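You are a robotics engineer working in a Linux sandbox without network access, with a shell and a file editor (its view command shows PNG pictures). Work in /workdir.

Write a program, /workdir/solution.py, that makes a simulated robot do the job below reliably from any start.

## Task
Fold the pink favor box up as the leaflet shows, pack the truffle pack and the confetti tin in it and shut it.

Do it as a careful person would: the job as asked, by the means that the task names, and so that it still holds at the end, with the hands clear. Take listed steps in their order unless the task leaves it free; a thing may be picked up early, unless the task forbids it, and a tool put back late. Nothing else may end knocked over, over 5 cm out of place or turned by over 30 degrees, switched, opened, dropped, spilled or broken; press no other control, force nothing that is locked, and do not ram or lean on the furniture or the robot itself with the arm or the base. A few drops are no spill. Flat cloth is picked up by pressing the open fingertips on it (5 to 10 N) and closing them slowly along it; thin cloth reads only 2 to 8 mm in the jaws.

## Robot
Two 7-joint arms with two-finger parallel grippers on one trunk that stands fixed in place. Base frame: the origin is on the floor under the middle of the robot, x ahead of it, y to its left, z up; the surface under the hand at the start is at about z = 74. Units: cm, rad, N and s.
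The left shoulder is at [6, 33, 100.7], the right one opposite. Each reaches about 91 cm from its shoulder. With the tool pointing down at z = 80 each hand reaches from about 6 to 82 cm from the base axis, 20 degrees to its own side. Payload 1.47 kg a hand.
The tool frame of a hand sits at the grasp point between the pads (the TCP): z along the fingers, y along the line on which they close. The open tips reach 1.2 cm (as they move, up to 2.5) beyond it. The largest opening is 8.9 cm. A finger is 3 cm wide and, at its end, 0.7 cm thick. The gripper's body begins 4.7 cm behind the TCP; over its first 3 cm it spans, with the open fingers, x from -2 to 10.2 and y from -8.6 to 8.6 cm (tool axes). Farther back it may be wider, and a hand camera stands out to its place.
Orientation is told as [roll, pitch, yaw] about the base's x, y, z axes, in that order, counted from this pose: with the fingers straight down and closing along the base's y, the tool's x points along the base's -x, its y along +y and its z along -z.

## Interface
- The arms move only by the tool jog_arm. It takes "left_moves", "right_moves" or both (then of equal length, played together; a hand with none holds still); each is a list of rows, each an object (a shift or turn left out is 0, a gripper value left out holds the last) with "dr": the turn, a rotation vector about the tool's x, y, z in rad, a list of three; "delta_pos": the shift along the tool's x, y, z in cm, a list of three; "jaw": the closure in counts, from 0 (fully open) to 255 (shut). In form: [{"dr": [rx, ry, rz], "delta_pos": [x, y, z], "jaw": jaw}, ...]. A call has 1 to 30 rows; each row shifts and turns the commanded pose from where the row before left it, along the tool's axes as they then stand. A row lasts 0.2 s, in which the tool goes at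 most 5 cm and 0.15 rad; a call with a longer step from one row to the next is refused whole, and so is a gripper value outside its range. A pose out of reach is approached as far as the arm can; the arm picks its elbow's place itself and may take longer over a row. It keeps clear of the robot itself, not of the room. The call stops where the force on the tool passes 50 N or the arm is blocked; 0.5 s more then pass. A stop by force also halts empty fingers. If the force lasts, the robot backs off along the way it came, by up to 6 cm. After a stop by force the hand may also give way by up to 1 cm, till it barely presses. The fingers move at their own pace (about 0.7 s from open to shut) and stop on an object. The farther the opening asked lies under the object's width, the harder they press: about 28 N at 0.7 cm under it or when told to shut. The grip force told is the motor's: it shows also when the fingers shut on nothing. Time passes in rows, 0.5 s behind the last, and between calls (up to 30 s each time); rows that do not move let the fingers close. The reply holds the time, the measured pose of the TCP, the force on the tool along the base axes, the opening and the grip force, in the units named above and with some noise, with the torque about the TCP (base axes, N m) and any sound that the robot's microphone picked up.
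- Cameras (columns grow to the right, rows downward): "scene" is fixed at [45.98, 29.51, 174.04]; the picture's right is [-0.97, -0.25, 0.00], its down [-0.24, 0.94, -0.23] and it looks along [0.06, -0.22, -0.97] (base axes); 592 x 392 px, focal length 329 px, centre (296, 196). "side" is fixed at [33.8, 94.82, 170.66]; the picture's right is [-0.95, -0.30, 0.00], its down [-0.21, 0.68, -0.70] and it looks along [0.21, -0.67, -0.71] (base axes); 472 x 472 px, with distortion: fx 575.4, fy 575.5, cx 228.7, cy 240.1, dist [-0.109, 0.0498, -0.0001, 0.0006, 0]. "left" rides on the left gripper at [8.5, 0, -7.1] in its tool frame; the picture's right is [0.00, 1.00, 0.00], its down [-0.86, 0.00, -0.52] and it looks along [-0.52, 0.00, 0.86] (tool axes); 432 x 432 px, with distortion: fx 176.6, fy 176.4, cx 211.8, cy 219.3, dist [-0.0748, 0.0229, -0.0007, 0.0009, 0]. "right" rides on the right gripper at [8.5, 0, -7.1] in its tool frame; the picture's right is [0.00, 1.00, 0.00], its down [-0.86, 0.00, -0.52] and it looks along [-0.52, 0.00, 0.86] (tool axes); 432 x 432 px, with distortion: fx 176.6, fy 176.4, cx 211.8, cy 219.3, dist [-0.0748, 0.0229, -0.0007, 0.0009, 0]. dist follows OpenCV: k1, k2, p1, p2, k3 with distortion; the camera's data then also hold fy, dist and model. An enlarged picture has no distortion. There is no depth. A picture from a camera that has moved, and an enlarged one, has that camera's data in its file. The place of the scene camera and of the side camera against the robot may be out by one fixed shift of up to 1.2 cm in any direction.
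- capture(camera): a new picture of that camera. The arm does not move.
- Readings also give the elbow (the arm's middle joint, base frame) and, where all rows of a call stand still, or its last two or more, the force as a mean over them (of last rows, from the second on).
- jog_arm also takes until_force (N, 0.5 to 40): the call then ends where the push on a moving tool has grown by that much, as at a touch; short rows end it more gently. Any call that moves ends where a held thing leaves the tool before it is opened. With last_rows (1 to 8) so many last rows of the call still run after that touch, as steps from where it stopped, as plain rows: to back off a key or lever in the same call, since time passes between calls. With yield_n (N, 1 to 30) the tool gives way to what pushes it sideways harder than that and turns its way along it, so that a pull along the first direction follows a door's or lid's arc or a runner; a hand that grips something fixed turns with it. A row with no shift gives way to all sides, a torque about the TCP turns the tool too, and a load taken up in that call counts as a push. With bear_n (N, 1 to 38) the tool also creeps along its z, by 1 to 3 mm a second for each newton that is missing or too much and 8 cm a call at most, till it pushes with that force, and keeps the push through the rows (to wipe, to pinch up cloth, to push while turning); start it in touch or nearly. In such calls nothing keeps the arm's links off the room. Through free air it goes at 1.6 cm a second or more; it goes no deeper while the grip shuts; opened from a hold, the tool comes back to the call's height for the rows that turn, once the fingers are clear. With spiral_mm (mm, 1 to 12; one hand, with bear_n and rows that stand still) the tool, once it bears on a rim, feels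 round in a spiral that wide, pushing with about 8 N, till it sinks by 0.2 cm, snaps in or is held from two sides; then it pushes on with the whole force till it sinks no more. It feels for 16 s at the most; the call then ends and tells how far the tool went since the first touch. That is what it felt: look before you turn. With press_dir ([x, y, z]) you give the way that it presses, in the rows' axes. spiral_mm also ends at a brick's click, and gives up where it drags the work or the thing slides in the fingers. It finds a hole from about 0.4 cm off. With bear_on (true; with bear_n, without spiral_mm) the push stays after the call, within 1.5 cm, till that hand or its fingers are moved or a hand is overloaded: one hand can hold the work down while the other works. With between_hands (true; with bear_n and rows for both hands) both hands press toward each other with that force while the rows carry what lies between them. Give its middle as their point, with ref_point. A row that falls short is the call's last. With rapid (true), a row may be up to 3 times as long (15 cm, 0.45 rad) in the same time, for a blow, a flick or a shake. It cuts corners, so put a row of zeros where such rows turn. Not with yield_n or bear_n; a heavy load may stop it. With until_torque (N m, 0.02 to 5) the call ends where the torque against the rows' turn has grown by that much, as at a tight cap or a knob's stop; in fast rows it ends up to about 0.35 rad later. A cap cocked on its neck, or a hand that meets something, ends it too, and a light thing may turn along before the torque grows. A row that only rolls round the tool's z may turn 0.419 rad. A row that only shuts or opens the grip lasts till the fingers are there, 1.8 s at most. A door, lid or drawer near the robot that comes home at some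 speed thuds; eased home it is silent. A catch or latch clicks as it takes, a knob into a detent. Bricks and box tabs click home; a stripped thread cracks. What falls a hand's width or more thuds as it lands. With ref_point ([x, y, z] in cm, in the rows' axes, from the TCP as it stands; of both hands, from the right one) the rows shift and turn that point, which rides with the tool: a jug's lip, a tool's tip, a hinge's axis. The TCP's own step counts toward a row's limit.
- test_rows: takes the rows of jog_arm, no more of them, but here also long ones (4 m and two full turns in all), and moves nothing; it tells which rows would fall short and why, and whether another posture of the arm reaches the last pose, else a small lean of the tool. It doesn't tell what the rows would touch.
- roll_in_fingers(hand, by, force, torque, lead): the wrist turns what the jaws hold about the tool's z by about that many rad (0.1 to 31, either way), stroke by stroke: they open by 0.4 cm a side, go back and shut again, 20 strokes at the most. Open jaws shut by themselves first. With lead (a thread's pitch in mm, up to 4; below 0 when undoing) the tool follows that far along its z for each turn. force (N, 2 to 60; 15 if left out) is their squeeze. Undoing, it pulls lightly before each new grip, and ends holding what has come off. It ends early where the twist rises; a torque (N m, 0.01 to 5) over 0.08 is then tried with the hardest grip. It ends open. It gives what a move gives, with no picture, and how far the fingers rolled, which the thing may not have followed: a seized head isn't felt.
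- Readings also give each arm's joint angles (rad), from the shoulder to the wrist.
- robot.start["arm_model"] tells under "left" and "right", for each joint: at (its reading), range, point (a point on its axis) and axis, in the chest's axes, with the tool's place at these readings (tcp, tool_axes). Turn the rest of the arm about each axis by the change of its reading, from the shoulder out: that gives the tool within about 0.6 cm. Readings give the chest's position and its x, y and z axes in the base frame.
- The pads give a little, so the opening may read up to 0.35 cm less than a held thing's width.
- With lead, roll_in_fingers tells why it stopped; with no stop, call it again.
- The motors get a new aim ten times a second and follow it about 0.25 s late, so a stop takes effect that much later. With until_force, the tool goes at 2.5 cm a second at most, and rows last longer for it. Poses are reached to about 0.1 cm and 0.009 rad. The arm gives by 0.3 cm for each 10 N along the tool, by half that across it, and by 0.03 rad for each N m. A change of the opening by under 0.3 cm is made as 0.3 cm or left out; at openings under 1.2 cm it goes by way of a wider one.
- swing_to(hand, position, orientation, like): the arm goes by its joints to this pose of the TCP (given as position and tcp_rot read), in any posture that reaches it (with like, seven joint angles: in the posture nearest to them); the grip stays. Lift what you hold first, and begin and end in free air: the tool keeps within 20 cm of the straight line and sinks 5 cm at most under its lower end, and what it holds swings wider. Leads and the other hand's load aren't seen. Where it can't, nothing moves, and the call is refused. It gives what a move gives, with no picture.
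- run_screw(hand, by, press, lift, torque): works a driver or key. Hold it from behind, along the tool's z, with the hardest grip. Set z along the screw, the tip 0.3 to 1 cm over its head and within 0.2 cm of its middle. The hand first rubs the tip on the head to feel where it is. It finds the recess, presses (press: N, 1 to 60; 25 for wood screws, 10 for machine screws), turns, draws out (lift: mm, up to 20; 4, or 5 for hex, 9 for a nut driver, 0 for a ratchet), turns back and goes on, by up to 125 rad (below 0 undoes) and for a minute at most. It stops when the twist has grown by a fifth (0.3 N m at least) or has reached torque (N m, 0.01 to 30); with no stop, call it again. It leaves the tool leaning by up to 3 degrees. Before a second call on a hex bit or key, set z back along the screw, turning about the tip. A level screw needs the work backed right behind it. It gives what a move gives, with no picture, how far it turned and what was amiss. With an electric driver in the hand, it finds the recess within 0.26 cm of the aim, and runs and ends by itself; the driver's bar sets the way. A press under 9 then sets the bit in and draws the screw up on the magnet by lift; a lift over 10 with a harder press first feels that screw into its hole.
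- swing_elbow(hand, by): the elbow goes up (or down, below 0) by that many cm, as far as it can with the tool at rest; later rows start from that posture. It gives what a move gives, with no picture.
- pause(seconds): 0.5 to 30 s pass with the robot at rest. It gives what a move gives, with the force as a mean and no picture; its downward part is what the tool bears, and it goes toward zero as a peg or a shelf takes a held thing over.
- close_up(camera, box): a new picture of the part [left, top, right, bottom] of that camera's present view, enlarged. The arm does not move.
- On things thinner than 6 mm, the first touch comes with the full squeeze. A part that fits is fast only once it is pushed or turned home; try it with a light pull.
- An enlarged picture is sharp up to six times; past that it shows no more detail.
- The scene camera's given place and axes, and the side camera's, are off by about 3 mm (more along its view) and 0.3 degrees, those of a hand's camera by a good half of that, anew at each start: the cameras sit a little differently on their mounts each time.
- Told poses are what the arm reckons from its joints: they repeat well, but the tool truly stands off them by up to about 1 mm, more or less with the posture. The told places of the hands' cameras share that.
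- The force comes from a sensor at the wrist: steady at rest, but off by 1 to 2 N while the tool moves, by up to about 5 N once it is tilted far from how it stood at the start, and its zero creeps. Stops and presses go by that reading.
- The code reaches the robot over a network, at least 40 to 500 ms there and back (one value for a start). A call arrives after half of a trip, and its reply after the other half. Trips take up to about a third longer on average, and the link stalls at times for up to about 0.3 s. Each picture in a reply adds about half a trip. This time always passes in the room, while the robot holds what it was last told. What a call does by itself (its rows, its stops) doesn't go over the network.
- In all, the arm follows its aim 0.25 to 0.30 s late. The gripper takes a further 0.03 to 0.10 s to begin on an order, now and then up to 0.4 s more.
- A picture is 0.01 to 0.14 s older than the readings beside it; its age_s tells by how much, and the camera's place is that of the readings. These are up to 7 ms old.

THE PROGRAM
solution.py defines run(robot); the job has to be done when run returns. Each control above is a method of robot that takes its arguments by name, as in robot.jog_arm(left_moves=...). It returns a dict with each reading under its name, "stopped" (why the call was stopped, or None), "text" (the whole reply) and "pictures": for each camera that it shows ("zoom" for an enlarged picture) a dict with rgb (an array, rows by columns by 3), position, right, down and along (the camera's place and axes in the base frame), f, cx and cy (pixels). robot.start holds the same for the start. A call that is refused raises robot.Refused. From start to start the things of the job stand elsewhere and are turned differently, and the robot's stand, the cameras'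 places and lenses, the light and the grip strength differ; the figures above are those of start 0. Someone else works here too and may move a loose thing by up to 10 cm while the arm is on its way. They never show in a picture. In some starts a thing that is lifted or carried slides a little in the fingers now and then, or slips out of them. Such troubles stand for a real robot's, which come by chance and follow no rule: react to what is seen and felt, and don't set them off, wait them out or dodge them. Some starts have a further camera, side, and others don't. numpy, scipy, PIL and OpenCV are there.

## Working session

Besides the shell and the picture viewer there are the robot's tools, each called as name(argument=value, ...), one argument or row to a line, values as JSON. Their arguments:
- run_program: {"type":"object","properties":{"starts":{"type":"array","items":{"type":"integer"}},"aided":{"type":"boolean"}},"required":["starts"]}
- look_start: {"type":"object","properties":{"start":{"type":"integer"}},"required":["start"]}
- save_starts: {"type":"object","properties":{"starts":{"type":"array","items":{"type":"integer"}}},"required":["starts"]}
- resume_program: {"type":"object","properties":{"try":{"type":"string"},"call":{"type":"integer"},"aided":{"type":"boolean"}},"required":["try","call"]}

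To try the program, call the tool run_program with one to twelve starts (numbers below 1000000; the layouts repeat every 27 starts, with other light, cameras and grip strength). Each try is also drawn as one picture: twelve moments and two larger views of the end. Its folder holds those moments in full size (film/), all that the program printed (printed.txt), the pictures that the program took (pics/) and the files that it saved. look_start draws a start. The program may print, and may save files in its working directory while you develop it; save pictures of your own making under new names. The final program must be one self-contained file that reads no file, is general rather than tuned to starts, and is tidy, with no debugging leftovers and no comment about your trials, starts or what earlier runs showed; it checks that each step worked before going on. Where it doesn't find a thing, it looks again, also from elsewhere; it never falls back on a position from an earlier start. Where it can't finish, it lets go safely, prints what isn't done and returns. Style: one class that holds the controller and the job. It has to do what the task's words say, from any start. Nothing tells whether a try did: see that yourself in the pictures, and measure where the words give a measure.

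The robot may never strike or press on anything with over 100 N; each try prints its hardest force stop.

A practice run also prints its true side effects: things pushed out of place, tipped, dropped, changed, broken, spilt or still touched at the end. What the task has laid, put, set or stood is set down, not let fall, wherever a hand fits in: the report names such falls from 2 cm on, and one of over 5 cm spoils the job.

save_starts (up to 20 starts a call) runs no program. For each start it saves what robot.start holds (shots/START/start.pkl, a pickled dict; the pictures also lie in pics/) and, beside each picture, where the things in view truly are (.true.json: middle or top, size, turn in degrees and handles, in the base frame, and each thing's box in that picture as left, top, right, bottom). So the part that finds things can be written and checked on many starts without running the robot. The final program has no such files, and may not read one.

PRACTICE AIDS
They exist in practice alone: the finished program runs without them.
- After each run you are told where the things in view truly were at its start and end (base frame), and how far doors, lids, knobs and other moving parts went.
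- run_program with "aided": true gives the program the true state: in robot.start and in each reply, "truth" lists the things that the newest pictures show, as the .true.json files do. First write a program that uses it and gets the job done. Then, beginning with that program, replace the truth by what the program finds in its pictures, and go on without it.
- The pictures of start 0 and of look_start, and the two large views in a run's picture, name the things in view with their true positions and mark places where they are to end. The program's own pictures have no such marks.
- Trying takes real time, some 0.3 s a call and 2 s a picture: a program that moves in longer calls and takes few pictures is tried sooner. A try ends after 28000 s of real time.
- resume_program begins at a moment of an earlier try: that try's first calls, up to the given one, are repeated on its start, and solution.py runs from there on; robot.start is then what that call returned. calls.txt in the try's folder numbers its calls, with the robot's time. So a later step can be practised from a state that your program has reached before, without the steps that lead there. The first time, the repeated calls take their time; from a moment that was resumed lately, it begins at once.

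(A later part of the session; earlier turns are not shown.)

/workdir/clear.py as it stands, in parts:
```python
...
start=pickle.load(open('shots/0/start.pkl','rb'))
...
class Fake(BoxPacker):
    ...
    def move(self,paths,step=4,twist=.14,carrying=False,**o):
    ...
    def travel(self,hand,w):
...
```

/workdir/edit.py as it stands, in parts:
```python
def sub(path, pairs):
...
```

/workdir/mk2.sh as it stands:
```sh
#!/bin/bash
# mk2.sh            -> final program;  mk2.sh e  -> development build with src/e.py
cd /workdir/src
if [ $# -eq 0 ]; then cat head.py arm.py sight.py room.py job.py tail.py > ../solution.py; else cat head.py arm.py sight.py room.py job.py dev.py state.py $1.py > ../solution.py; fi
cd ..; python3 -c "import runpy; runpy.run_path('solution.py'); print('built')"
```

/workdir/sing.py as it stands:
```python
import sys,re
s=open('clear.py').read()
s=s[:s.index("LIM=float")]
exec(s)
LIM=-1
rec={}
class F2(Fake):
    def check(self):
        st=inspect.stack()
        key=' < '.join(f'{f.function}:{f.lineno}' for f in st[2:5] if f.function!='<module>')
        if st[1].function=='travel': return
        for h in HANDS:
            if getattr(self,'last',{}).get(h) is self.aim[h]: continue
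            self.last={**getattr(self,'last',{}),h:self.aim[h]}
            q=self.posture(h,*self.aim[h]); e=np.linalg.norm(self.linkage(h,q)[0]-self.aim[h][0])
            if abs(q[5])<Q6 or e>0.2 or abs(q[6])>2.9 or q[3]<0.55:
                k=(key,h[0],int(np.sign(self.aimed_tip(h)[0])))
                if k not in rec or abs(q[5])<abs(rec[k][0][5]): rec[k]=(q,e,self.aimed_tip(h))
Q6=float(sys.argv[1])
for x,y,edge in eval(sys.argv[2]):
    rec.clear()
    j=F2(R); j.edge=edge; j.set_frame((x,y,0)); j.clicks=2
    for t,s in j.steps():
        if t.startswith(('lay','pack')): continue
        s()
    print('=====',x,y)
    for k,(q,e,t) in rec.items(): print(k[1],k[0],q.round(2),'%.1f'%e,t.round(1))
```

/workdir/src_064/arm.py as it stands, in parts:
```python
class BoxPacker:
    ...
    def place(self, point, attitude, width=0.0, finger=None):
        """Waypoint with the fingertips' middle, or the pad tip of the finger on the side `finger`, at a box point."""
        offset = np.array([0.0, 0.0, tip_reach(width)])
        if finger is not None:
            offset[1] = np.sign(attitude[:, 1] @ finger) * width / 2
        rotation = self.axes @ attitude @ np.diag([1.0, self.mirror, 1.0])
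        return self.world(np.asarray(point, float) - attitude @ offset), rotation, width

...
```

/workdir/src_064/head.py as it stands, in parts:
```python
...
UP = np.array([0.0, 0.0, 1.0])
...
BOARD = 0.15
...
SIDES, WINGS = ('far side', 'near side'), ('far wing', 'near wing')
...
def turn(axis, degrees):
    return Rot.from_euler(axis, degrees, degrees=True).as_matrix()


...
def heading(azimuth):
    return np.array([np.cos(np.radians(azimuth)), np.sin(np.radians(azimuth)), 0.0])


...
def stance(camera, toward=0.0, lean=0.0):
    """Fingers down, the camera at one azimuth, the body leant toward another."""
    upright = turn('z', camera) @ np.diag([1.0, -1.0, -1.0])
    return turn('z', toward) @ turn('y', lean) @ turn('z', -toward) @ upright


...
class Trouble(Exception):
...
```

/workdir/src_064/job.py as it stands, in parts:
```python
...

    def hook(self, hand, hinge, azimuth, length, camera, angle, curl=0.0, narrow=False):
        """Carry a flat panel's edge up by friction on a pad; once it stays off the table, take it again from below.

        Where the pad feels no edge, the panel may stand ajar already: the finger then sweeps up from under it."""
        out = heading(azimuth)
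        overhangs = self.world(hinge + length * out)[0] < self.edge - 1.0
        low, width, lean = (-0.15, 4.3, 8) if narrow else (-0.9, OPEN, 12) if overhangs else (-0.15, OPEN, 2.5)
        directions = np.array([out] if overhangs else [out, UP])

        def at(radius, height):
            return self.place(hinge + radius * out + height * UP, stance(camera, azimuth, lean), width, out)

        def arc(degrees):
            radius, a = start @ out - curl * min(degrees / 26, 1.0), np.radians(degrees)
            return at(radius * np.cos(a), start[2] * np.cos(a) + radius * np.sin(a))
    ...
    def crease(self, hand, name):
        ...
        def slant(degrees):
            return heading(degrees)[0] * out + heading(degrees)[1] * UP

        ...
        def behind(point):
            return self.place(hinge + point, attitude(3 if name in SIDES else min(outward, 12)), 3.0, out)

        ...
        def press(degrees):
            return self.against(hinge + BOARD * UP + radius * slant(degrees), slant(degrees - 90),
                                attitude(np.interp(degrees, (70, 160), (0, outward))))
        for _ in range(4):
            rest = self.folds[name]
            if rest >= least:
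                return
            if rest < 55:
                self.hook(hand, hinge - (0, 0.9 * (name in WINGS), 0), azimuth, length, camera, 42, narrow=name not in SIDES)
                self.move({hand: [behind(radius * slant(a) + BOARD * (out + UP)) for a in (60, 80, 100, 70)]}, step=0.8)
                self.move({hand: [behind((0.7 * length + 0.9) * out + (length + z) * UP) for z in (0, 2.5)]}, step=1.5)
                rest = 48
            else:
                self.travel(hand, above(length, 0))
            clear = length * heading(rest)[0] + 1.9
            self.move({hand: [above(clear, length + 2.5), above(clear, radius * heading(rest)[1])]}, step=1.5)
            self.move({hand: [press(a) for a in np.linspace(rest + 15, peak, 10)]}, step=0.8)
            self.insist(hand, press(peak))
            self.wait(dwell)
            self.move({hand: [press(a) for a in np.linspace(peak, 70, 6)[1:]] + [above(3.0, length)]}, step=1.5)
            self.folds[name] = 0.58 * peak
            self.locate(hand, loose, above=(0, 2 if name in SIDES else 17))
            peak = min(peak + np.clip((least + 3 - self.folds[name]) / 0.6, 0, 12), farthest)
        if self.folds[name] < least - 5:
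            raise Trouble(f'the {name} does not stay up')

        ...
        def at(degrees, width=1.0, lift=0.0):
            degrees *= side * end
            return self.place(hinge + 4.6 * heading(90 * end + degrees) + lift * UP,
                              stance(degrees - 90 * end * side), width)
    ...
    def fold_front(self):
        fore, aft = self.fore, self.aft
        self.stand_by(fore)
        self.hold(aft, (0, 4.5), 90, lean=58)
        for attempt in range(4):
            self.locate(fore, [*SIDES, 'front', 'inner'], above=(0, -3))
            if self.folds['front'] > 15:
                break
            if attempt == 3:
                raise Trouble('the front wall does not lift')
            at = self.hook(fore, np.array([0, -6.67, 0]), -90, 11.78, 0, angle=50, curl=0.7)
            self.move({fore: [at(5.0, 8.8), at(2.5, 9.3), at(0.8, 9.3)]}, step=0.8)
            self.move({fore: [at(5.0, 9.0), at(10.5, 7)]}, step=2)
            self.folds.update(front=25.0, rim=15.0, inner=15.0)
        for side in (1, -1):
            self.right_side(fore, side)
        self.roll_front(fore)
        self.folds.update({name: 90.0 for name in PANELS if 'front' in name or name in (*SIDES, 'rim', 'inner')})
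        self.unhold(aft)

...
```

```bash
cd /workdir && python3 clear.py 2.5 > tmp/c0.txt; python3 - <<'E'
from edit import sub
sub('src/job.py',[
("def hook(self, hand, hinge, azimuth, length, camera, angle, curl=0.0, narrow=False):","def hook(self, hand, hinge, azimuth, length, camera, angle, curls, narrow=False):"),
("""        Where the pad feels no edge, the panel may stand ajar already: the finger then sweeps up from under it.\"\"\"""",
"""        The arc curls inward to keep the edge on the pad. Where the pad feels no edge, the panel may stand ajar
        already: the finger then sweeps up from under it.\"\"\""""),
("radius, a = start @ out - curl * min(degrees / 26, 1.0), np.radians(degrees)","radius, a = start @ out - np.interp(degrees, (0, 26, angle), (0, *curls)), np.radians(degrees)"),
("""                self.hook(hand, hinge - (0, 0.9 * (name in WINGS), 0), azimuth, length, camera, 42, narrow=name not in SIDES)
                self.move({hand: [behind(radius * slant(a) + BOARD * (out + UP)) for a in (60, 80, 100, 70)]}, step=0.8)
""","""                middle = hinge - (0, 0.9 * (name in WINGS), 0)
                self.hook(hand, middle, azimuth, length, camera, 56, (0.1, 0.65), narrow=name not in SIDES)
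                self.move({hand: [behind(radius * slant(a) + BOARD * (out + UP)) for a in (70, 100, 70)]}, step=0.8)
"""),
("""            self.move({hand: [press(a) for a in np.linspace(rest + 15, peak, 10)]}, step=0.8)
""","""            if self.move({hand: [press(a) for a in np.linspace(rest + 15, peak, 10)]}, step=0.8, until_force=24):
                raise Trouble(f'the {name} does not give')
"""),
("11.78, 0, angle=50, curl=0.7)","11.78, 0, 50, (0.7, 0.7))"),
])
E
python3 clear.py 2.5 > tmp/c1.txt; cat tmp/c1.txt; echo; diff <(cut -c1-60 tmp/c0.txt) <(cut -c1-60 tmp/c1.txt); python3 sing.py 0.33 "[(52.3,0,42.5),(55,0,38)]"
```

```text
===== (57, 0, 0)
the sides
the ears
the front wall
  1.5 fore finger aft camera [ 0.  -3.   9.5] [ 0.   4.5 -0.5] fold_front:1140 < <module>:75
its tabs
the back wall, wings and flap
  2.5 fore camera aft finger [ 0.  16.5 -0.5] [ 0.  28.2  7.2] hook:976 < crease:1025
  0.7 fore camera aft body [ 0.  16.5 -0.5] [ 0.  24.6  3.6] hook:991 < crease:1025
  1.8 fore camera aft finger [ 0.  16.5 -0.5] [ 0.  24.6  3.7] crease:1026 < fold_lid:1205
  1.3 fore camera aft finger [ 0.  16.5 -0.5] [ 8.2 20.4  3.7] hook:991 < crease:1025
  2.1 fore camera aft finger [ 0.  16.5 -0.5] [ 8.1 20.7  3.6] crease:1026 < fold_lid:1205
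  1.7 fore camera aft body [ 0.  16.5 -0.5] [ 6.9 19.8  3.5] crease:1033 < fold_lid:1205
  1.7 fore camera aft body [ 0.  16.5 -0.5] [ 7.1 19.8  3.6] crease:1037 < fold_lid:1205
  1.3 fore camera aft finger [ 0.  16.5 -0.5] [-8.2 20.4  3.7] hook:991 < crease:1025
  2.0 fore camera aft body [ 0.  16.5 -0.5] [-8.1 20.7  3.5] crease:1026 < fold_lid:1205
  2.0 fore camera aft body [ 0.  16.5 -0.5] [-6.9 19.9  3.7] crease:1033 < fold_lid:1205
  2.0 fore camera aft body [ 0.  16.5 -0.5] [-7.1 19.9  3.8] crease:1037 < fold_lid:1205
shutting
===== (52.3, 0, 0)
the sides
the ears
the front wall
  1.5 fore finger aft camera [ 0.  -3.   9.5] [ 0.   4.5 -0.5] fold_front:1140 < <module>:75
its tabs
the back wall, wings and flap
  2.5 fore camera aft finger [ 0.  16.5 -0.5] [ 0.  28.2  7.2] hook:976 < crease:1025
  0.7 fore camera aft body [ 0.  16.5 -0.5] [ 0.  24.6  3.6] hook:991 < crease:1025
  1.8 fore camera aft finger [ 0.  16.5 -0.5] [ 0.  24.6  3.7] crease:1026 < fold_lid:1205
  1.3 fore camera aft finger [ 0.  16.5 -0.5] [ 8.2 20.4  3.7] hook:991 < crease:1025
  2.1 fore camera aft finger [ 0.  16.5 -0.5] [ 8.1 20.7  3.6] crease:1026 < fold_lid:1205
  1.7 fore camera aft body [ 0.  16.5 -0.5] [ 6.9 19.8  3.5] crease:1033 < fold_lid:1205
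  1.7 fore camera aft body [ 0.  16.5 -0.5] [ 7.1 19.8  3.6] crease:1037 < fold_lid:1205
  1.3 fore camera aft finger [ 0.  16.5 -0.5] [-8.2 20.4  3.7] hook:991 < crease:1025
  2.0 fore camera aft body [ 0.  16.5 -0.5] [-8.1 20.7  3.5] crease:1026 < fold_lid:1205
  2.0 fore camera aft body [ 0.  16.5 -0.5] [-6.9 19.9  3.7] crease:1033 < fold_lid:1205
  2.0 fore camera aft body [ 0.  16.5 -0.5] [-7.1 19.9  3.8] crease:1037 < fold_lid:1205
shutting

9,11c9,12
<   1.8 fore camera aft body [ 0.  16.5 -0.5] [ 0.  25.8  3.5]
<   2.5 fore camera aft finger [ 0.  16.5 -0.5] [ 0.  25.6  3.
<   2.1 fore camera aft finger [ 0.  16.5 -0.5] [ 9.3 20.4  3.
---
>   0.7 fore camera aft body [ 0.  16.5 -0.5] [ 0.  24.6  3.6]
>   1.8 fore camera aft finger [ 0.  16.5 -0.5] [ 0.  24.6  3.
>   1.3 fore camera aft finger [ 0.  16.5 -0.5] [ 8.2 20.4  3.
>   2.1 fore camera aft finger [ 0.  16.5 -0.5] [ 8.1 20.7  3.
14c15,16
<   2.1 fore camera aft finger [ 0.  16.5 -0.5] [-9.3 20.4  3.
---
>   1.3 fore camera aft finger [ 0.  16.5 -0.5] [-8.2 20.4  3.
>   2.0 fore camera aft body [ 0.  16.5 -0.5] [-8.1 20.7  3.5]
26,28c28,31
<   1.8 fore camera aft body [ 0.  16.5 -0.5] [ 0.  25.8  3.5]
<   2.5 fore camera aft finger [ 0.  16.5 -0.5] [ 0.  25.6  3.
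<   2.1 fore camera aft finger [ 0.  16.5 -0.5] [ 9.3 20.4  3.
---
>   0.7 fore camera aft body [ 0.  16.5 -0.5] [ 0.  24.6  3.6]
>   1.8 fore camera aft finger [ 0.  16.5 -0.5] [ 0.  24.6  3.
>   1.3 fore camera aft finger [ 0.  16.5 -0.5] [ 8.2 20.4  3.
>   2.1 fore camera aft finger [ 0.  16.5 -0.5] [ 8.1 20.7  3.
31c34,35
<   2.1 fore camera aft finger [ 0.  16.5 -0.5] [-9.3 20.4  3.
---
>   1.3 fore camera aft finger [ 0.  16.5 -0.5] [-8.2 20.4  3.
>   2.0 fore camera aft body [ 0.  16.5 -0.5] [-8.1 20.7  3.5]
===== 52.3 0
l hook:978 < crease:1025 < fold_sides:1052 [ 0.68  0.35  0.05  2.35 -0.51  0.32  2.77] 0.0 [-10.8   1.5   0. ]
r rock_tray:1167 < fold_back:1182 < fold_lid:1199 [ 0.54  0.34 -0.01  2.25 -0.62  0.29  1.11] 0.0 [ 0.  -6.3  2.9]
r rock_tray:1169 < fold_back:1182 < fold_lid:1199 [ 0.54  0.35 -0.01  2.25 -0.62  0.29  1.11] 0.0 [ 0.  -6.3  2.9]
r rock_tray:1172 < fold_back:1182 < fold_lid:1199 [ 0.54  0.35 -0.01  2.25 -0.62  0.29  1.11] 0.0 [ 0.  -6.3  2.9]
r let_go:1305 < fold_back:1192 < fold_lid:1199 [ 0.54  0.3   0.    2.27 -0.59  0.32  1.08] 0.0 [-0.6 -6.3  4.5]
l hook:976 < crease:1025 < fold_lid:1205 [ 0.34  0.02  0.01  2.74 -0.19  0.25  2.1 ] 0.0 [-11.8  20.4   1.1]
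l hook:978 < crease:1025 < fold_lid:1205 [ 0.34  0.06  0.    2.74 -0.22  0.22  2.12] 0.0 [-11.8  20.4   0.1]
l hook:982 < crease:1025 < fold_lid:1205 [ 0.33  0.08  0.    2.71 -0.2   0.23  2.1 ] 0.0 [-10.8  20.4   0.3]
l hook:983 < crease:1025 < fold_lid:1205 [ 0.33  0.06  0.    2.71 -0.19  0.25  2.09] 0.0 [-10.7  20.4   0.8]
l hook:989 < crease:1025 < fold_lid:1205 [ 0.34 -0.02  0.01  2.74 -0.16  0.3   2.08] 0.0 [-11.8  20.4   2.3]
l hook:991 < crease:1025 < fold_lid:1205 [ 0.34  0.04  0.01  2.74 -0.2   0.24  2.11] 0.0 [-11.8  20.4   0.7]
l crease:1026 < fold_lid:1205 [0.3  0.01 0.   2.66 0.41 0.3  1.51] 0.0 [-8.1 20.7  3.5]
r rock_tray:1167 < fold_lid:1210 [ 0.54  0.34 -0.01  2.25 -0.62  0.29  1.11] 0.0 [ 0.  -6.3  2.9]
r rock_tray:1169 < fold_lid:1210 [ 0.54  0.35 -0.01  2.25 -0.62  0.29  1.11] 0.0 [ 0.  -6.3  2.9]
r rock_tray:1172 < fold_lid:1210 [ 0.54  0.35 -0.01  2.25 -0.62  0.29  1.11] 0.0 [ 0.  -6.3  2.9]
r let_go:1305 < fold_lid:1211 [ 0.54  0.3   0.    2.27 -0.59  0.32  1.08] 0.0 [-0.6 -6.3  4.5]
===== 55 0
r rock_tray:1167 < fold_back:1182 < fold_lid:1199 [ 0.53  0.4  -0.02  2.17 -0.55  0.31  1.02] 0.0 [ 0.  -6.3  2.9]
r rock_tray:1169 < fold_back:1182 < fold_lid:1199 [ 0.53  0.4  -0.03  2.17 -0.55  0.31  1.02] 0.0 [ 0.  -6.3  2.9]
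r rock_tray:1172 < fold_back:1182 < fold_lid:1199 [ 0.53  0.4  -0.03  2.17 -0.55  0.31  1.02] 0.0 [ 0.  -6.3  2.9]
l hook:976 < crease:1025 < fold_lid:1205 [ 0.33  0.09  0.    2.65 -0.17  0.27  2.05] 0.0 [-11.8  20.4   1.1]
l hook:978 < crease:1025 < fold_lid:1205 [ 0.33  0.12 -0.01  2.65 -0.18  0.24  2.07] 0.0 [-11.8  20.4   0.1]
l hook:982 < crease:1025 < fold_lid:1205 [ 0.32  0.14 -0.01  2.62 -0.17  0.25  2.05] 0.0 [-10.8  20.4   0.3]
l hook:983 < crease:1025 < fold_lid:1205 [ 0.32  0.12 -0.    2.62 -0.16  0.27  2.04] 0.0 [-10.7  20.4   0.8]
l hook:989 < crease:1025 < fold_lid:1205 [ 0.33  0.05  0.    2.65 -0.15  0.31  2.04] 0.0 [-11.8  20.4   2.3]
l hook:991 < crease:1025 < fold_lid:1205 [ 0.33  0.1  -0.    2.65 -0.17  0.26  2.06] 0.0 [-11.8  20.4   0.7]
l crease:1026 < fold_lid:1205 [0.27 0.08 0.01 2.57 0.39 0.33 1.5 ] 0.0 [-8.1 20.7  3.5]
r rock_tray:1167 < fold_lid:1210 [ 0.53  0.4  -0.02  2.17 -0.55  0.31  1.02] 0.0 [ 0.  -6.3  2.9]
r rock_tray:1169 < fold_lid:1210 [ 0.53  0.4  -0.03  2.17 -0.55  0.31  1.02] 0.0 [ 0.  -6.3  2.9]
r rock_tray:1172 < fold_lid:1210 [ 0.53  0.4  -0.03  2.17 -0.55  0.31  1.02] 0.0 [ 0.  -6.3  2.9]
```

```bash
cd /workdir && grep -n "def hook" -A38 src/job.py | head -60; grep -n "self.hook" src/job.py
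```

```text
218:    def hook(self, hand, hinge, azimuth, length, camera, angle, curls, narrow=False):
219-        """Carry a flat panel's edge up by friction on a pad; once it stays off the table, take it again from below.
220-
221-        The arc curls inward to keep the edge on the pad. Where the pad feels no edge, the panel may stand ajar
222-        already: the finger then sweeps up from under it."""
223-        out = heading(azimuth)
224-        overhangs = self.world(hinge + length * out)[0] < self.edge - 1.0
225-        low, width, lean = (-0.15, 4.3, 8) if narrow else (-0.9, OPEN, 12) if overhangs else (-0.15, OPEN, 2.5)
226-        directions = np.array([out] if overhangs else [out, UP])
227-
228-        def at(radius, height):
229-            return self.place(hinge + radius * out + height * UP, stance(camera, azimuth, lean), width, out)
230-
231-        def arc(degrees):
232-            radius, a = start @ out - np.interp(degrees, (0, 26, angle), (0, *curls)), np.radians(degrees)
233-            return at(radius * np.cos(a), start[2] * np.cos(a) + radius * np.sin(a))
234-        self.travel(hand, at(length + 0.8, 0))
235-        raised = False
236-        for _ in range(4):
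237-            self.move({hand: at(length + 0.8, 0.8)})
238-            free = self.force(hand)
239-            self.move({hand: [at(length + 0.8, low), at(length - 0.15, low)]}, step=0.25)
240-            push = (4.8 if raised else 8.0) * out + 2.5 * UP
241-            self.steer({hand: directions @ (free + push)}, directions, tolerance=1.0, give=0.035)
242-            start = self.aimed_tip(hand, out) - hinge
243-            self.move({hand: arc(30 / length)}, step=0.12)
244-            self.move({hand: [arc(a) for a in np.linspace(30 / length, 26, 5)[1:]]}, step=0.6)
245-            held = (self.force(hand) - free) @ out > 1.5
246-            if held and raised:
247-                self.move({hand: [arc(a) for a in np.linspace(26, angle, 6)[1:]]}, step=0.8)
248-                return at
249-            raised = raised or held
250-            self.move({hand: at(length + 0.8, length * 0.4)}, step=1.0)
251-        start = (length - 0.5) * out + 0.45 * UP
252-        self.move({hand: [at(length + 0.8, 0.45), *(arc(a) for a in np.linspace(0, angle, 12))]}, step=0.5)
253-        return at
254-
255-    def crease(self, hand, name):
256-        """Bend a panel past upright and let it spring back, each time farther, till it rests at the least angle."""
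286:                self.hook(hand, middle, azimuth, length, camera, 56, (0.1, 0.65), narrow=name not in SIDES)
400:            at = self.hook(fore, np.array([0, -6.67, 0]), -90, 11.78, 0, 50, (0.7, 0.7))
```

```bash
cd /workdir && python3 - <<'E'
from edit import sub
sub('src/job.py',[
(("    def hook(self,","        out = heading(azimuth)\n        overhangs"),'''    def hook(self, hand, hinge, azimuth, length, camera, curl, narrow=False):
        """Carry a flat panel's edge up by friction on a pad; once it stays off the table, take it again from below.

        Where the pad feels no edge, the panel may stand ajar already: the finger then sweeps up from under it.
        Ends at 26 degrees, and gives the makers of further waypoints: by place, and along the arc."""
'''),
(("        def at(radius, height):","        self.travel(hand, at(length + 0.8, 0))"),'''        def at(radius, height, tilt=0.0):
            attitude = turn('x', -tilt) @ stance(camera, azimuth, lean)
            return self.place(hinge + radius * out + height * UP, attitude, width, out)

        def arc(degrees, inward=0.0, tilt=0.0):
            radius, a = start @ out - curl * min(degrees / 26, 1.0) - inward, np.radians(degrees)
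            return at(radius * np.cos(a), start[2] * np.cos(a) + radius * np.sin(a), tilt)
'''),
("""                self.move({hand: [arc(a) for a in np.linspace(26, angle, 6)[1:]]}, step=0.8)
                return at
""","""                return at, arc
"""),
("""np.linspace(0, angle, 12))]}, step=0.5)
        return at
""","""np.linspace(0, 26, 7))]}, step=0.5)
        return at, arc
"""),
("""                self.hook(hand, middle, azimuth, length, camera, 56, (0.1, 0.65), narrow=name not in SIDES)
""","""                _, arc = self.hook(hand, middle, azimuth, length, camera, 0.1, narrow=name not in SIDES)
                self.move({hand: [arc(26 + 6 * i, 0.11 * i, 0.08 * i * tilt) for i in range(1, 6)]}, step=0.8)
"""),
("""            at = self.hook(fore, np.array([0, -6.67, 0]), -90, 11.78, 0, 50, (0.7, 0.7))
""","""            at, arc = self.hook(fore, np.array([0, -6.67, 0]), -90, 11.78, 0, 0.7)
            self.move({fore: [arc(a) for a in np.linspace(26, 50, 6)[1:]]}, step=0.8)
"""),
])
E
python3 clear.py 2.2 | head -14; ./mk2.sh e
```

```text
===== (57, 0, 0)
the sides
the ears
the front wall
  1.5 fore finger aft camera [ 0.  -3.   9.5] [ 0.   4.5 -0.5] fold_front:1142 < <module>:75
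its tabs
the back wall, wings and flap
  1.4 fore camera aft finger [ 0.  16.5 -0.5] [ 0.  24.7  4.1] crease:1026 < fold_lid:1207
  1.9 fore camera aft finger [ 0.  16.5 -0.5] [ 8.2 20.5  3.7] crease:1026 < fold_lid:1207
  1.7 fore camera aft body [ 0.  16.5 -0.5] [ 6.9 19.8  3.5] crease:1034 < fold_lid:1207
  1.7 fore camera aft body [ 0.  16.5 -0.5] [ 7.1 19.8  3.6] crease:1038 < fold_lid:1207
  2.0 fore camera aft finger [ 0.  16.5 -0.5] [-8.2 20.5  3.7] crease:1026 < fold_lid:1207
  2.0 fore camera aft body [ 0.  16.5 -0.5] [-6.9 19.9  3.7] crease:1034 < fold_lid:1207
  2.0 fore camera aft body [ 0.  16.5 -0.5] [-7.1 19.9  3.8] crease:1038 < fold_lid:1207
built
```

run_program(
  starts=[15,16,18,19,22,23],
  aided=true,
)

```text
start 15: the program ran to its end; ended at 1168 s after 616 calls; force stops 0; side effects: none; picture: runs/065_start15/film.png
truly, at the start (base frame, cm): pink favor box middle [57.3, 6.5, 74.1], turned 18.0 degrees; truffle pack middle [44.0, -21.5, 74.9], turned -18.0 degrees; pink favor box inside top [57.3, 6.6, 74.3], turned 18.0 degrees; confetti tin middle [40.2, 38.9, 74.9], turned -163.0 degrees; pink favor box left front ear middle [49.2, -5.9, 74.1], turned to -0.0 degrees (shut 90.0, open 0.0); coupe glass middle [49.0, -36.7, 78.4], turned -90.0 degrees; pink favor box left side middle [46.3, 3.0, 74.1], turned to -0.0 degrees (shut 90.0, open 0.0); pink favor box inner wall middle [62.1, -8.6, 74.1], turned to -0.0 degrees (shut 90.0, open 0.0); pink favor box wall top middle [61.2, -5.7, 74.1], turned to -0.0 degrees (shut 90.0, open 0.0); pink favor box left lid wing middle [41.8, 21.3, 74.1], turned to 0.0 degrees (shut 90.0, open 0.0); pink favor box front wall middle [60.2, -2.6, 74.1], turned to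 -0.0 degrees (shut 90.0, open 0.0); pink favor box lid flap middle [49.1, 32.2, 74.1], turned to -0.0 degrees (shut 90.0, open 0.0); pink favor box lid middle [51.7, 24.1, 74.1], turned to -0.0 degrees (shut 90.0, open 0.0); pink favor box left back ear middle [43.5, 11.8, 74.1], turned to 0.0 degrees (shut 90.0, open 0.0); coupe glass middle [64.3, -36.2, 78.4], turned -90.0 degrees; pink favor box back wall middle [54.4, 15.5, 74.1], turned to -0.0 degrees (shut 90.0, open 0.0)
truly, at the end (base frame, cm): pink favor box middle [50.6, 0.8, 74.1], turned 1.0 degrees; truffle pack middle [50.6, 4.1, 75.2], turned 2.0 degrees; pink favor box inside top [50.6, 1.0, 74.3], turned 1.0 degrees; confetti tin middle [50.5, -1.4, 75.2], turned 109.0 degrees; coupe glass middle [41.0, -53.3, 78.4], turned -90.0 degrees; coupe glass middle [46.5, -46.5, 78.4], turned -90.0 degrees; coupe glass middle [49.0, -36.7, 78.4], turned -90.0 degrees; coupe glass middle [56.9, -43.1, 78.4], turned -90.0 degrees; coupe glass middle [46.4, -80.3, 78.4], turned -90.0 degrees; drip tray middle [57.5, -63.5, 74.9], turned -90.0 degrees
truly, parts that move: pink favor box left front ear turns from 90 (shut) to 0 (open) degrees: -0 at the start, -25.8 to 143.8 on the way, 89.6 at the end; pink favor box left side turns from 90 (shut) to 0 (open) degrees: -0 at the start, -0 to 145.6 on the way, 89.2 at the end; pink favor box inner wall turns from 90 (shut) to 0 (open) degrees: -0 at the start, -0 to 109.4 on the way, 98.9 at the end; pink favor box wall top turns from 90 (shut) to 0 (open) degrees: -0 at the start, -0.1 to 96.8 on the way, 80.3 at the end; pink favor box left lid wing turns from 90 (shut) to 0 (open) degrees: 0 at the start, 0 to 156.2 on the way, 93.1 at the end; pink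 favor box front wall turns from 90 (shut) to 0 (open) degrees: -0 at the start, -0 to 90.6 on the way, 89.6 at the end; pink favor box lid flap turns from 90 (shut) to 0 (open) degrees: -0 at the start, -0 to 118 on the way, 88.1 at the end; pink favor box lid turns from 90 (shut) to 0 (open) degrees: -0 at the start, -0.3 to 91.7 on the way, 91.7 at the end
Trouble: the truffle pack has moved
The box is folded, packed and shut.

start 16: the program ran to its end; ended at 1406 s after 675 calls; force stops 0; side effects: none; picture: runs/065_start16/film.png
truly, at the start (base frame, cm): pink favor box middle [61.7, -7.4, 74.1], turned 6.0 degrees; truffle pack middle [67.3, -36.0, 74.9], turned 162.0 degrees; pink favor box inside top [61.7, -7.3, 74.3], turned 6.0 degrees; confetti tin middle [68.8, 27.8, 74.9], turned 57.0 degrees; pink favor box left front ear middle [51.3, -17.9, 74.1], turned to -0.0 degrees (shut 90.0, open 0.0); pink favor box left side middle [50.2, -8.7, 74.1], turned to -0.0 degrees (shut 90.0, open 0.0); pink favor box front wall middle [62.7, -16.9, 74.1], turned to -0.0 degrees (shut 90.0, open 0.0); pink favor box wall top middle [63.1, -20.1, 74.1], turned to -0.0 degrees (shut 90.0, open 0.0); pink favor box left back ear middle [49.3, 0.5, 74.1], turned to 0.0 degrees (shut 90.0, open 0.0); pink favor box inner wall middle [63.4, -23.2, 74.1], turned to -0.0 degrees (shut 90.0, open 0.0); coupe glass middle [59.1, -46.6, 78.4], turned -90.0 degrees; pink favor box back wall middle [60.7, 2.0, 74.1], turned to -0.0 degrees (shut 90.0, open 0.0); pink favor box left lid wing middle [49.4, 10.2, 74.1], turned to 0.0 degrees (shut 90.0, open 0.0); pink favor box right front ear middle [74.1, -15.4, 74.1], turned to -0.0 degrees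 (shut 90.0, open 0.0)
truly, at the end (base frame, cm): pink favor box middle [53.2, 0.2, 74.1], turned 1.0 degrees; truffle pack middle [53.1, 3.5, 75.2], turned -179.0 degrees; pink favor box inside top [53.2, 0.4, 74.3], turned 1.0 degrees; confetti tin middle [53.3, -1.9, 75.2], turned -32.0 degrees; coupe glass middle [51.0, -63.3, 78.4], turned -90.0 degrees; coupe glass middle [56.5, -56.5, 78.4], turned -90.0 degrees; coupe glass middle [59.1, -46.6, 78.4], turned -90.0 degrees
truly, parts that move: pink favor box left front ear turns from 90 (shut) to 0 (open) degrees: -0 at the start, -27.1 to 143.9 on the way, 89.6 at the end; pink favor box left side turns from 90 (shut) to 0 (open) degrees: -0 at the start, -0.1 to 146 on the way, 89.2 at the end; pink favor box front wall turns from 90 (shut) to 0 (open) degrees: -0 at the start, -0 to 91 on the way, 89.6 at the end; pink favor box wall top turns from 90 (shut) to 0 (open) degrees: -0 at the start, -0.1 to 96.9 on the way, 80.6 at the end; pink favor box left back ear turns from 90 (shut) to 0 (open) degrees: 0 at the start, -27.1 to 144.8 on the way, 89.7 at the end; pink favor box inner wall turns from 90 (shut) to 0 (open) degrees: -0 at the start, -0 to 109.2 on the way, 98.6 at the end; pink favor box back wall turns from 90 (shut) to 0 (open) degrees: -0 at the start, -0.1 to 90.4 on the way, 87.8 at the end; pink favor box left lid wing turns from 90 (shut) to 0 (open) degrees: 0 at the start, -0.1 to 162.1 on the way, 96.8 at the end
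Trouble: the flap does not give
The box is folded, packed and shut.

start 18: the program ran to its end; ended at 1063 s after 576 calls; force stops 0; side effects: none; picture: runs/065_start18/film.png
truly, at the start (base frame, cm): pink favor box middle [61.1, 3.3, 74.1], turned -5.0 degrees; truffle pack middle [63.4, -24.6, 74.9], turned -28.0 degrees; pink favor box inside top [61.1, 3.4, 74.3], turned -5.0 degrees; confetti tin middle [48.7, 41.6, 74.9], turned -166.0 degrees; coupe glass middle [49.0, -36.7, 78.4], turned -90.0 degrees; pink favor box inner wall middle [59.8, -12.5, 74.1], turned to -0.0 degrees (shut 90.0, open 0.0); pink favor box wall top middle [60.0, -9.4, 74.1], turned to -0.0 degrees (shut 90.0, open 0.0); pink favor box left front ear middle [48.9, -5.0, 74.1], turned to -0.0 degrees (shut 90.0, open 0.0); coupe glass middle [64.3, -36.2, 78.4], turned -90.0 degrees; pink favor box front wall middle [60.3, -6.2, 74.1], turned to -0.0 degrees (shut 90.0, open 0.0); coupe glass middle [56.9, -43.1, 78.4], turned -90.0 degrees; coupe glass middle [46.5, -46.5, 78.4], turned -90.0 degrees; pink favor box left side middle [49.6, 4.2, 74.1], turned to -0.0 degrees (shut 90.0, open 0.0); pink favor box right front ear middle [71.8, -6.9, 74.1], turned to -0.0 degrees (shut 90.0, open 0.0); pink favor box left back ear middle [50.4, 13.5, 74.1], turned to 0.0 degrees (shut 90.0, open 0.0); pink favor box left lid wing middle [52.4, 22.9, 74.1], turned to 0.0 degrees (shut 90.0, open 0.0)
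truly, at the end (base frame, cm): pink favor box middle [50.2, 0.9, 74.1], turned 0.0 degrees; truffle pack middle [50.0, 4.1, 75.2], turned 0.0 degrees; pink favor box inside top [50.2, 1.1, 74.3], turned 0.0 degrees; confetti tin middle [50.3, -1.2, 75.2], turned 105.0 degrees; coupe glass middle [41.0, -53.3, 78.4], turned -90.0 degrees; coupe glass middle [46.5, -46.5, 78.4], turned -90.0 degrees; coupe glass middle [49.0, -36.7, 78.4], turned -90.0 degrees; coupe glass middle [56.9, -43.1, 78.4], turned -90.0 degrees; coupe glass middle [46.4, -80.3, 78.4], turned -90.0 degrees; drip tray middle [57.5, -63.5, 74.9], turned -90.0 degrees
truly, parts that move: pink favor box inner wall turns from 90 (shut) to 0 (open) degrees: -0 at the start, -0 to 108.7 on the way, 98.8 at the end; pink favor box wall top turns from 90 (shut) to 0 (open) degrees: -0 at the start, -0.1 to 96.9 on the way, 80.4 at the end; pink favor box left front ear turns from 90 (shut) to 0 (open) degrees: -0 at the start, -27.9 to 144.5 on the way, 89.6 at the end; pink favor box front wall turns from 90 (shut) to 0 (open) degrees: -0 at the start, -0 to 91.1 on the way, 89.6 at the end; pink favor box left side turns from 90 (shut) to 0 (open) degrees: -0 at the start, -0 to 146.8 on the way, 89.3 at the end; pink favor box right front ear turns from 90 (shut) to 0 (open) degrees: -0 at the start, -27.9 to 143.2 on the way, 89.6 at the end; pink favor box left back ear turns from 90 (shut) to 0 (open) degrees: 0 at the start, -27.9 to 144.4 on the way, 89.7 at the end; pink favor box left lid wing turns from 90 (shut) to 0 (open) degrees: 0 at the start, 0 to 157.4 on the way, 92.7 at the end
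The box is folded, packed and shut.

start 19: the program ran to its end; ended at 1101 s after 624 calls; force stops 0; side effects: none; picture: runs/065_start19/film.png
truly, at the start (base frame, cm): pink favor box middle [65.4, -4.3, 74.1], turned 4.0 degrees; truffle pack middle [52.0, -24.8, 74.9], turned 161.0 degrees; pink favor box inside top [65.4, -4.1, 74.3], turned 4.0 degrees; confetti tin middle [58.3, 32.8, 74.9], turned 45.0 degrees; pink favor box left lid wing middle [53.8, 13.7, 74.1], turned to 0.0 degrees (shut 90.0, open 0.0); pink favor box left front ear middle [54.6, -14.4, 74.1], turned to -0.0 degrees (shut 90.0, open 0.0); pink favor box left side middle [53.9, -5.1, 74.1], turned to -0.0 degrees (shut 90.0, open 0.0); pink favor box lid flap middle [63.5, 22.7, 74.1], turned to -0.0 degrees (shut 90.0, open 0.0); pink favor box lid middle [64.1, 14.2, 74.1], turned to -0.0 degrees (shut 90.0, open 0.0); coupe glass middle [59.0, -36.6, 78.4], turned -90.0 degrees; pink favor box left back ear middle [53.3, 4.1, 74.1], turned to 0.0 degrees (shut 90.0, open 0.0); pink favor box front wall middle [66.1, -13.8, 74.1], turned to -0.0 degrees (shut 90.0, open 0.0); pink favor box wall top middle [66.4, -17.0, 74.1], turned to -0.0 degrees (shut 90.0, open 0.0); pink favor box inner wall middle [66.6, -20.1, 74.1], turned to -0.0 degrees (shut 90.0, open 0.0); pink favor box back wall middle [64.7, 5.2, 74.1], turned to -0.0 degrees (shut 90.0, open 0.0); coupe glass middle [56.5, -46.5, 78.4], turned -90.0 degrees
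truly, at the end (base frame, cm): pink favor box middle [52.8, 1.5, 74.1], turned 2.0 degrees; truffle pack middle [52.5, 4.8, 75.2], turned -178.0 degrees; pink favor box inside top [52.8, 1.7, 74.3], turned 2.0 degrees; confetti tin middle [52.9, -0.7, 75.2], turned -43.0 degrees; coupe glass middle [51.0, -53.3, 78.4], turned -90.0 degrees; coupe glass middle [56.5, -46.5, 78.4], turned -90.0 degrees; coupe glass middle [59.0, -36.6, 78.4], turned -90.0 degrees
truly, parts that move: pink favor box left lid wing turns from 90 (shut) to 0 (open) degrees: 0 at the start, -0.1 to 155.9 on the way, 92.5 at the end; pink favor box left front ear turns from 90 (shut) to 0 (open) degrees: -0 at the start, -27.9 to 145.1 on the way, 89.6 at the end; pink favor box left side turns from 90 (shut) to 0 (open) degrees: -0 at the start, -0.2 to 146.4 on the way, 89.1 at the end; pink favor box lid flap turns from 90 (shut) to 0 (open) degrees: -0 at the start, -0 to 115.1 on the way, 88.7 at the end; pink favor box lid turns from 90 (shut) to 0 (open) degrees: -0 at the start, -0.4 to 91 on the way, 91 at the end; pink favor box left back ear turns from 90 (shut) to 0 (open) degrees: 0 at the start, -27.9 to 144.4 on the way, 89.7 at the end; pink favor box front wall turns from 90 (shut) to 0 (open) degrees: -0 at the start, -0 to 90.9 on the way, 89.6 at the end; pink favor box wall top turns from 90 (shut) to 0 (open) degrees: -0 at the start, -0.1 to 97 on the way, 80.5 at the end
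Trouble: the truffle pack has moved
The box is folded, packed and shut.

start 22: the program ran to its end; ended at 1173 s after 566 calls; force stops 0; side effects: none; picture: runs/065_start22/film.png
truly, at the start (base frame, cm): pink favor box middle [63.8, 8.9, 74.1], turned 6.0 degrees; truffle pack middle [66.3, -20.2, 74.9], turned 18.0 degrees; pink favor box inside top [63.7, 9.1, 74.3], turned 6.0 degrees; confetti tin middle [75.8, 39.2, 74.9], turned 154.0 degrees; coupe glass middle [51.0, -48.3, 78.4], turned -90.0 degrees; coupe glass middle [56.4, -75.3, 78.4], turned -90.0 degrees; coupe glass middle [56.5, -41.5, 78.4], turned -90.0 degrees; drip tray middle [67.5, -58.5, 74.9], turned -90.0 degrees; coupe glass middle [67.0, -78.8, 78.4], turned -90.0 degrees; coupe glass middle [59.2, -85.4, 78.4], turned -90.0 degrees; coupe glass middle [66.9, -38.1, 78.4], turned -90.0 degrees; coupe glass middle [77.2, -76.0, 78.4], turned -90.0 degrees; coupe glass middle [59.0, -31.7, 78.4], turned -90.0 degrees; coupe glass middle [77.0, -41.1, 78.4], turned -90.0 degrees
truly, at the end (base frame, cm): pink favor box middle [53.4, 6.4, 74.1], turned 1.0 degrees; truffle pack middle [53.3, 9.8, 75.2], turned 2.0 degrees; pink favor box inside top [53.4, 6.6, 74.3], turned 1.0 degrees; confetti tin middle [53.4, 4.2, 75.2], turned 65.0 degrees; coupe glass middle [51.0, -48.3, 78.4], turned -90.0 degrees; coupe glass middle [56.5, -41.5, 78.4], turned -90.0 degrees
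truly, parts that move: pink favor box left side turns from 90 (shut) to 0 (open) degrees: -0 at the start, -0.1 to 146.3 on the way, 89.3 at the end; pink favor box left back ear turns from 90 (shut) to 0 (open) degrees: 0 at the start, -27.8 to 145.7 on the way, 89.7 at the end; pink favor box back wall turns from 90 (shut) to 0 (open) degrees: -0 at the start, -0.1 to 90.5 on the way, 87.8 at the end; pink favor box left front ear turns from 90 (shut) to 0 (open) degrees: -0 at the start, -27.8 to 143.5 on the way, 89.6 at the end; pink favor box left lid wing turns from 90 (shut) to 0 (open) degrees: 0 at the start, -0.2 to 156.3 on the way, 93.2 at the end; pink favor box front wall turns from 90 (shut) to 0 (open) degrees: -0 at the start, -0 to 91 on the way, 89.6 at the end; pink favor box lid turns from 90 (shut) to 0 (open) degrees: -0 at the start, -3 to 92 on the way, 92 at the end; pink favor box wall top turns from 90 (shut) to 0 (open) degrees: -0 at the start, -0.1 to 97.1 on the way, 81.3 at the end
The box is folded, packed and shut.

start 23: the program ran to its end; ended at 1031 s after 572 calls; force stops 0; side effects: none; picture: runs/065_start23/film.png
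truly, at the start (base frame, cm): pink favor box middle [56.4, -10.6, 74.1], turned 2.0 degrees; truffle pack middle [45.5, -37.2, 74.9], turned -6.0 degrees; pink favor box inside top [56.4, -10.5, 74.3], turned 2.0 degrees; confetti tin middle [45.8, 27.1, 74.9], turned -130.0 degrees; pink favor box left front ear middle [45.2, -20.3, 74.1], turned to -0.0 degrees (shut 90.0, open 0.0); pink favor box left side middle [44.9, -11.0, 74.1], turned to -0.0 degrees (shut 90.0, open 0.0); pink favor box front wall middle [56.7, -20.2, 74.1], turned to -0.0 degrees (shut 90.0, open 0.0); pink favor box wall top middle [56.8, -23.3, 74.1], turned to -0.0 degrees (shut 90.0, open 0.0); pink favor box inner wall middle [56.9, -26.5, 74.1], turned to -0.0 degrees (shut 90.0, open 0.0); pink favor box left lid wing middle [45.5, 7.9, 74.1], turned to 0.0 degrees (shut 90.0, open 0.0); pink favor box left back ear middle [44.6, -1.7, 74.1], turned to 0.0 degrees (shut 90.0, open 0.0); coupe glass middle [54.1, -46.7, 78.4], turned -90.0 degrees; pink favor box lid middle [55.8, 7.9, 74.1], turned to -0.0 degrees (shut 90.0, open 0.0); pink favor box lid flap middle [55.5, 16.4, 74.1], turned to -0.0 degrees (shut 90.0, open 0.0); pink favor box back wall middle [56.1, -1.1, 74.1], turned to -0.0 degrees (shut 90.0, open 0.0); pink favor box right front ear middle [68.2, -19.5, 74.1], turned to -0.0 degrees (shut 90.0, open 0.0)
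truly, at the end (base frame, cm): pink favor box middle [55.4, -1.0, 74.1], turned 1.0 degrees; truffle pack middle [55.3, 2.3, 75.2], turned 2.0 degrees; pink favor box inside top [55.4, -0.8, 74.3], turned 1.0 degrees; confetti tin middle [55.5, -3.3, 75.2], turned 141.0 degrees; coupe glass middle [46.0, -63.3, 78.4], turned -90.0 degrees; coupe glass middle [51.5, -56.5, 78.4], turned -90.0 degrees; coupe glass middle [54.1, -46.7, 78.4], turned -90.0 degrees; coupe glass middle [61.9, -53.1, 78.4], turned -90.0 degrees
truly, parts that move: pink favor box left front ear turns from 90 (shut) to 0 (open) degrees: -0 at the start, -31.1 to 141.6 on the way, 89.6 at the end; pink favor box left side turns from 90 (shut) to 0 (open) degrees: -0 at the start, -0 to 147.6 on the way, 89.2 at the end; pink favor box front wall turns from 90 (shut) to 0 (open) degrees: -0 at the start, -0 to 91.2 on the way, 89.6 at the end; pink favor box wall top turns from 90 (shut) to 0 (open) degrees: -0 at the start, -0.1 to 96.8 on the way, 80.9 at the end; pink favor box inner wall turns from 90 (shut) to 0 (open) degrees: -0 at the start, -0 to 109.6 on the way, 98.3 at the end; pink favor box left lid wing turns from 90 (shut) to 0 (open) degrees: 0 at the start, 0 to 158.4 on the way, 93.9 at the end; pink favor box left back ear turns from 90 (shut) to 0 (open) degrees: 0 at the start, -31 to 145.4 on the way, 89.7 at the end; pink favor box lid turns from 90 (shut) to 0 (open) degrees: -0 at the start, -3 to 92 on the way, 92 at the end
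The box is folded, packed and shut.
```

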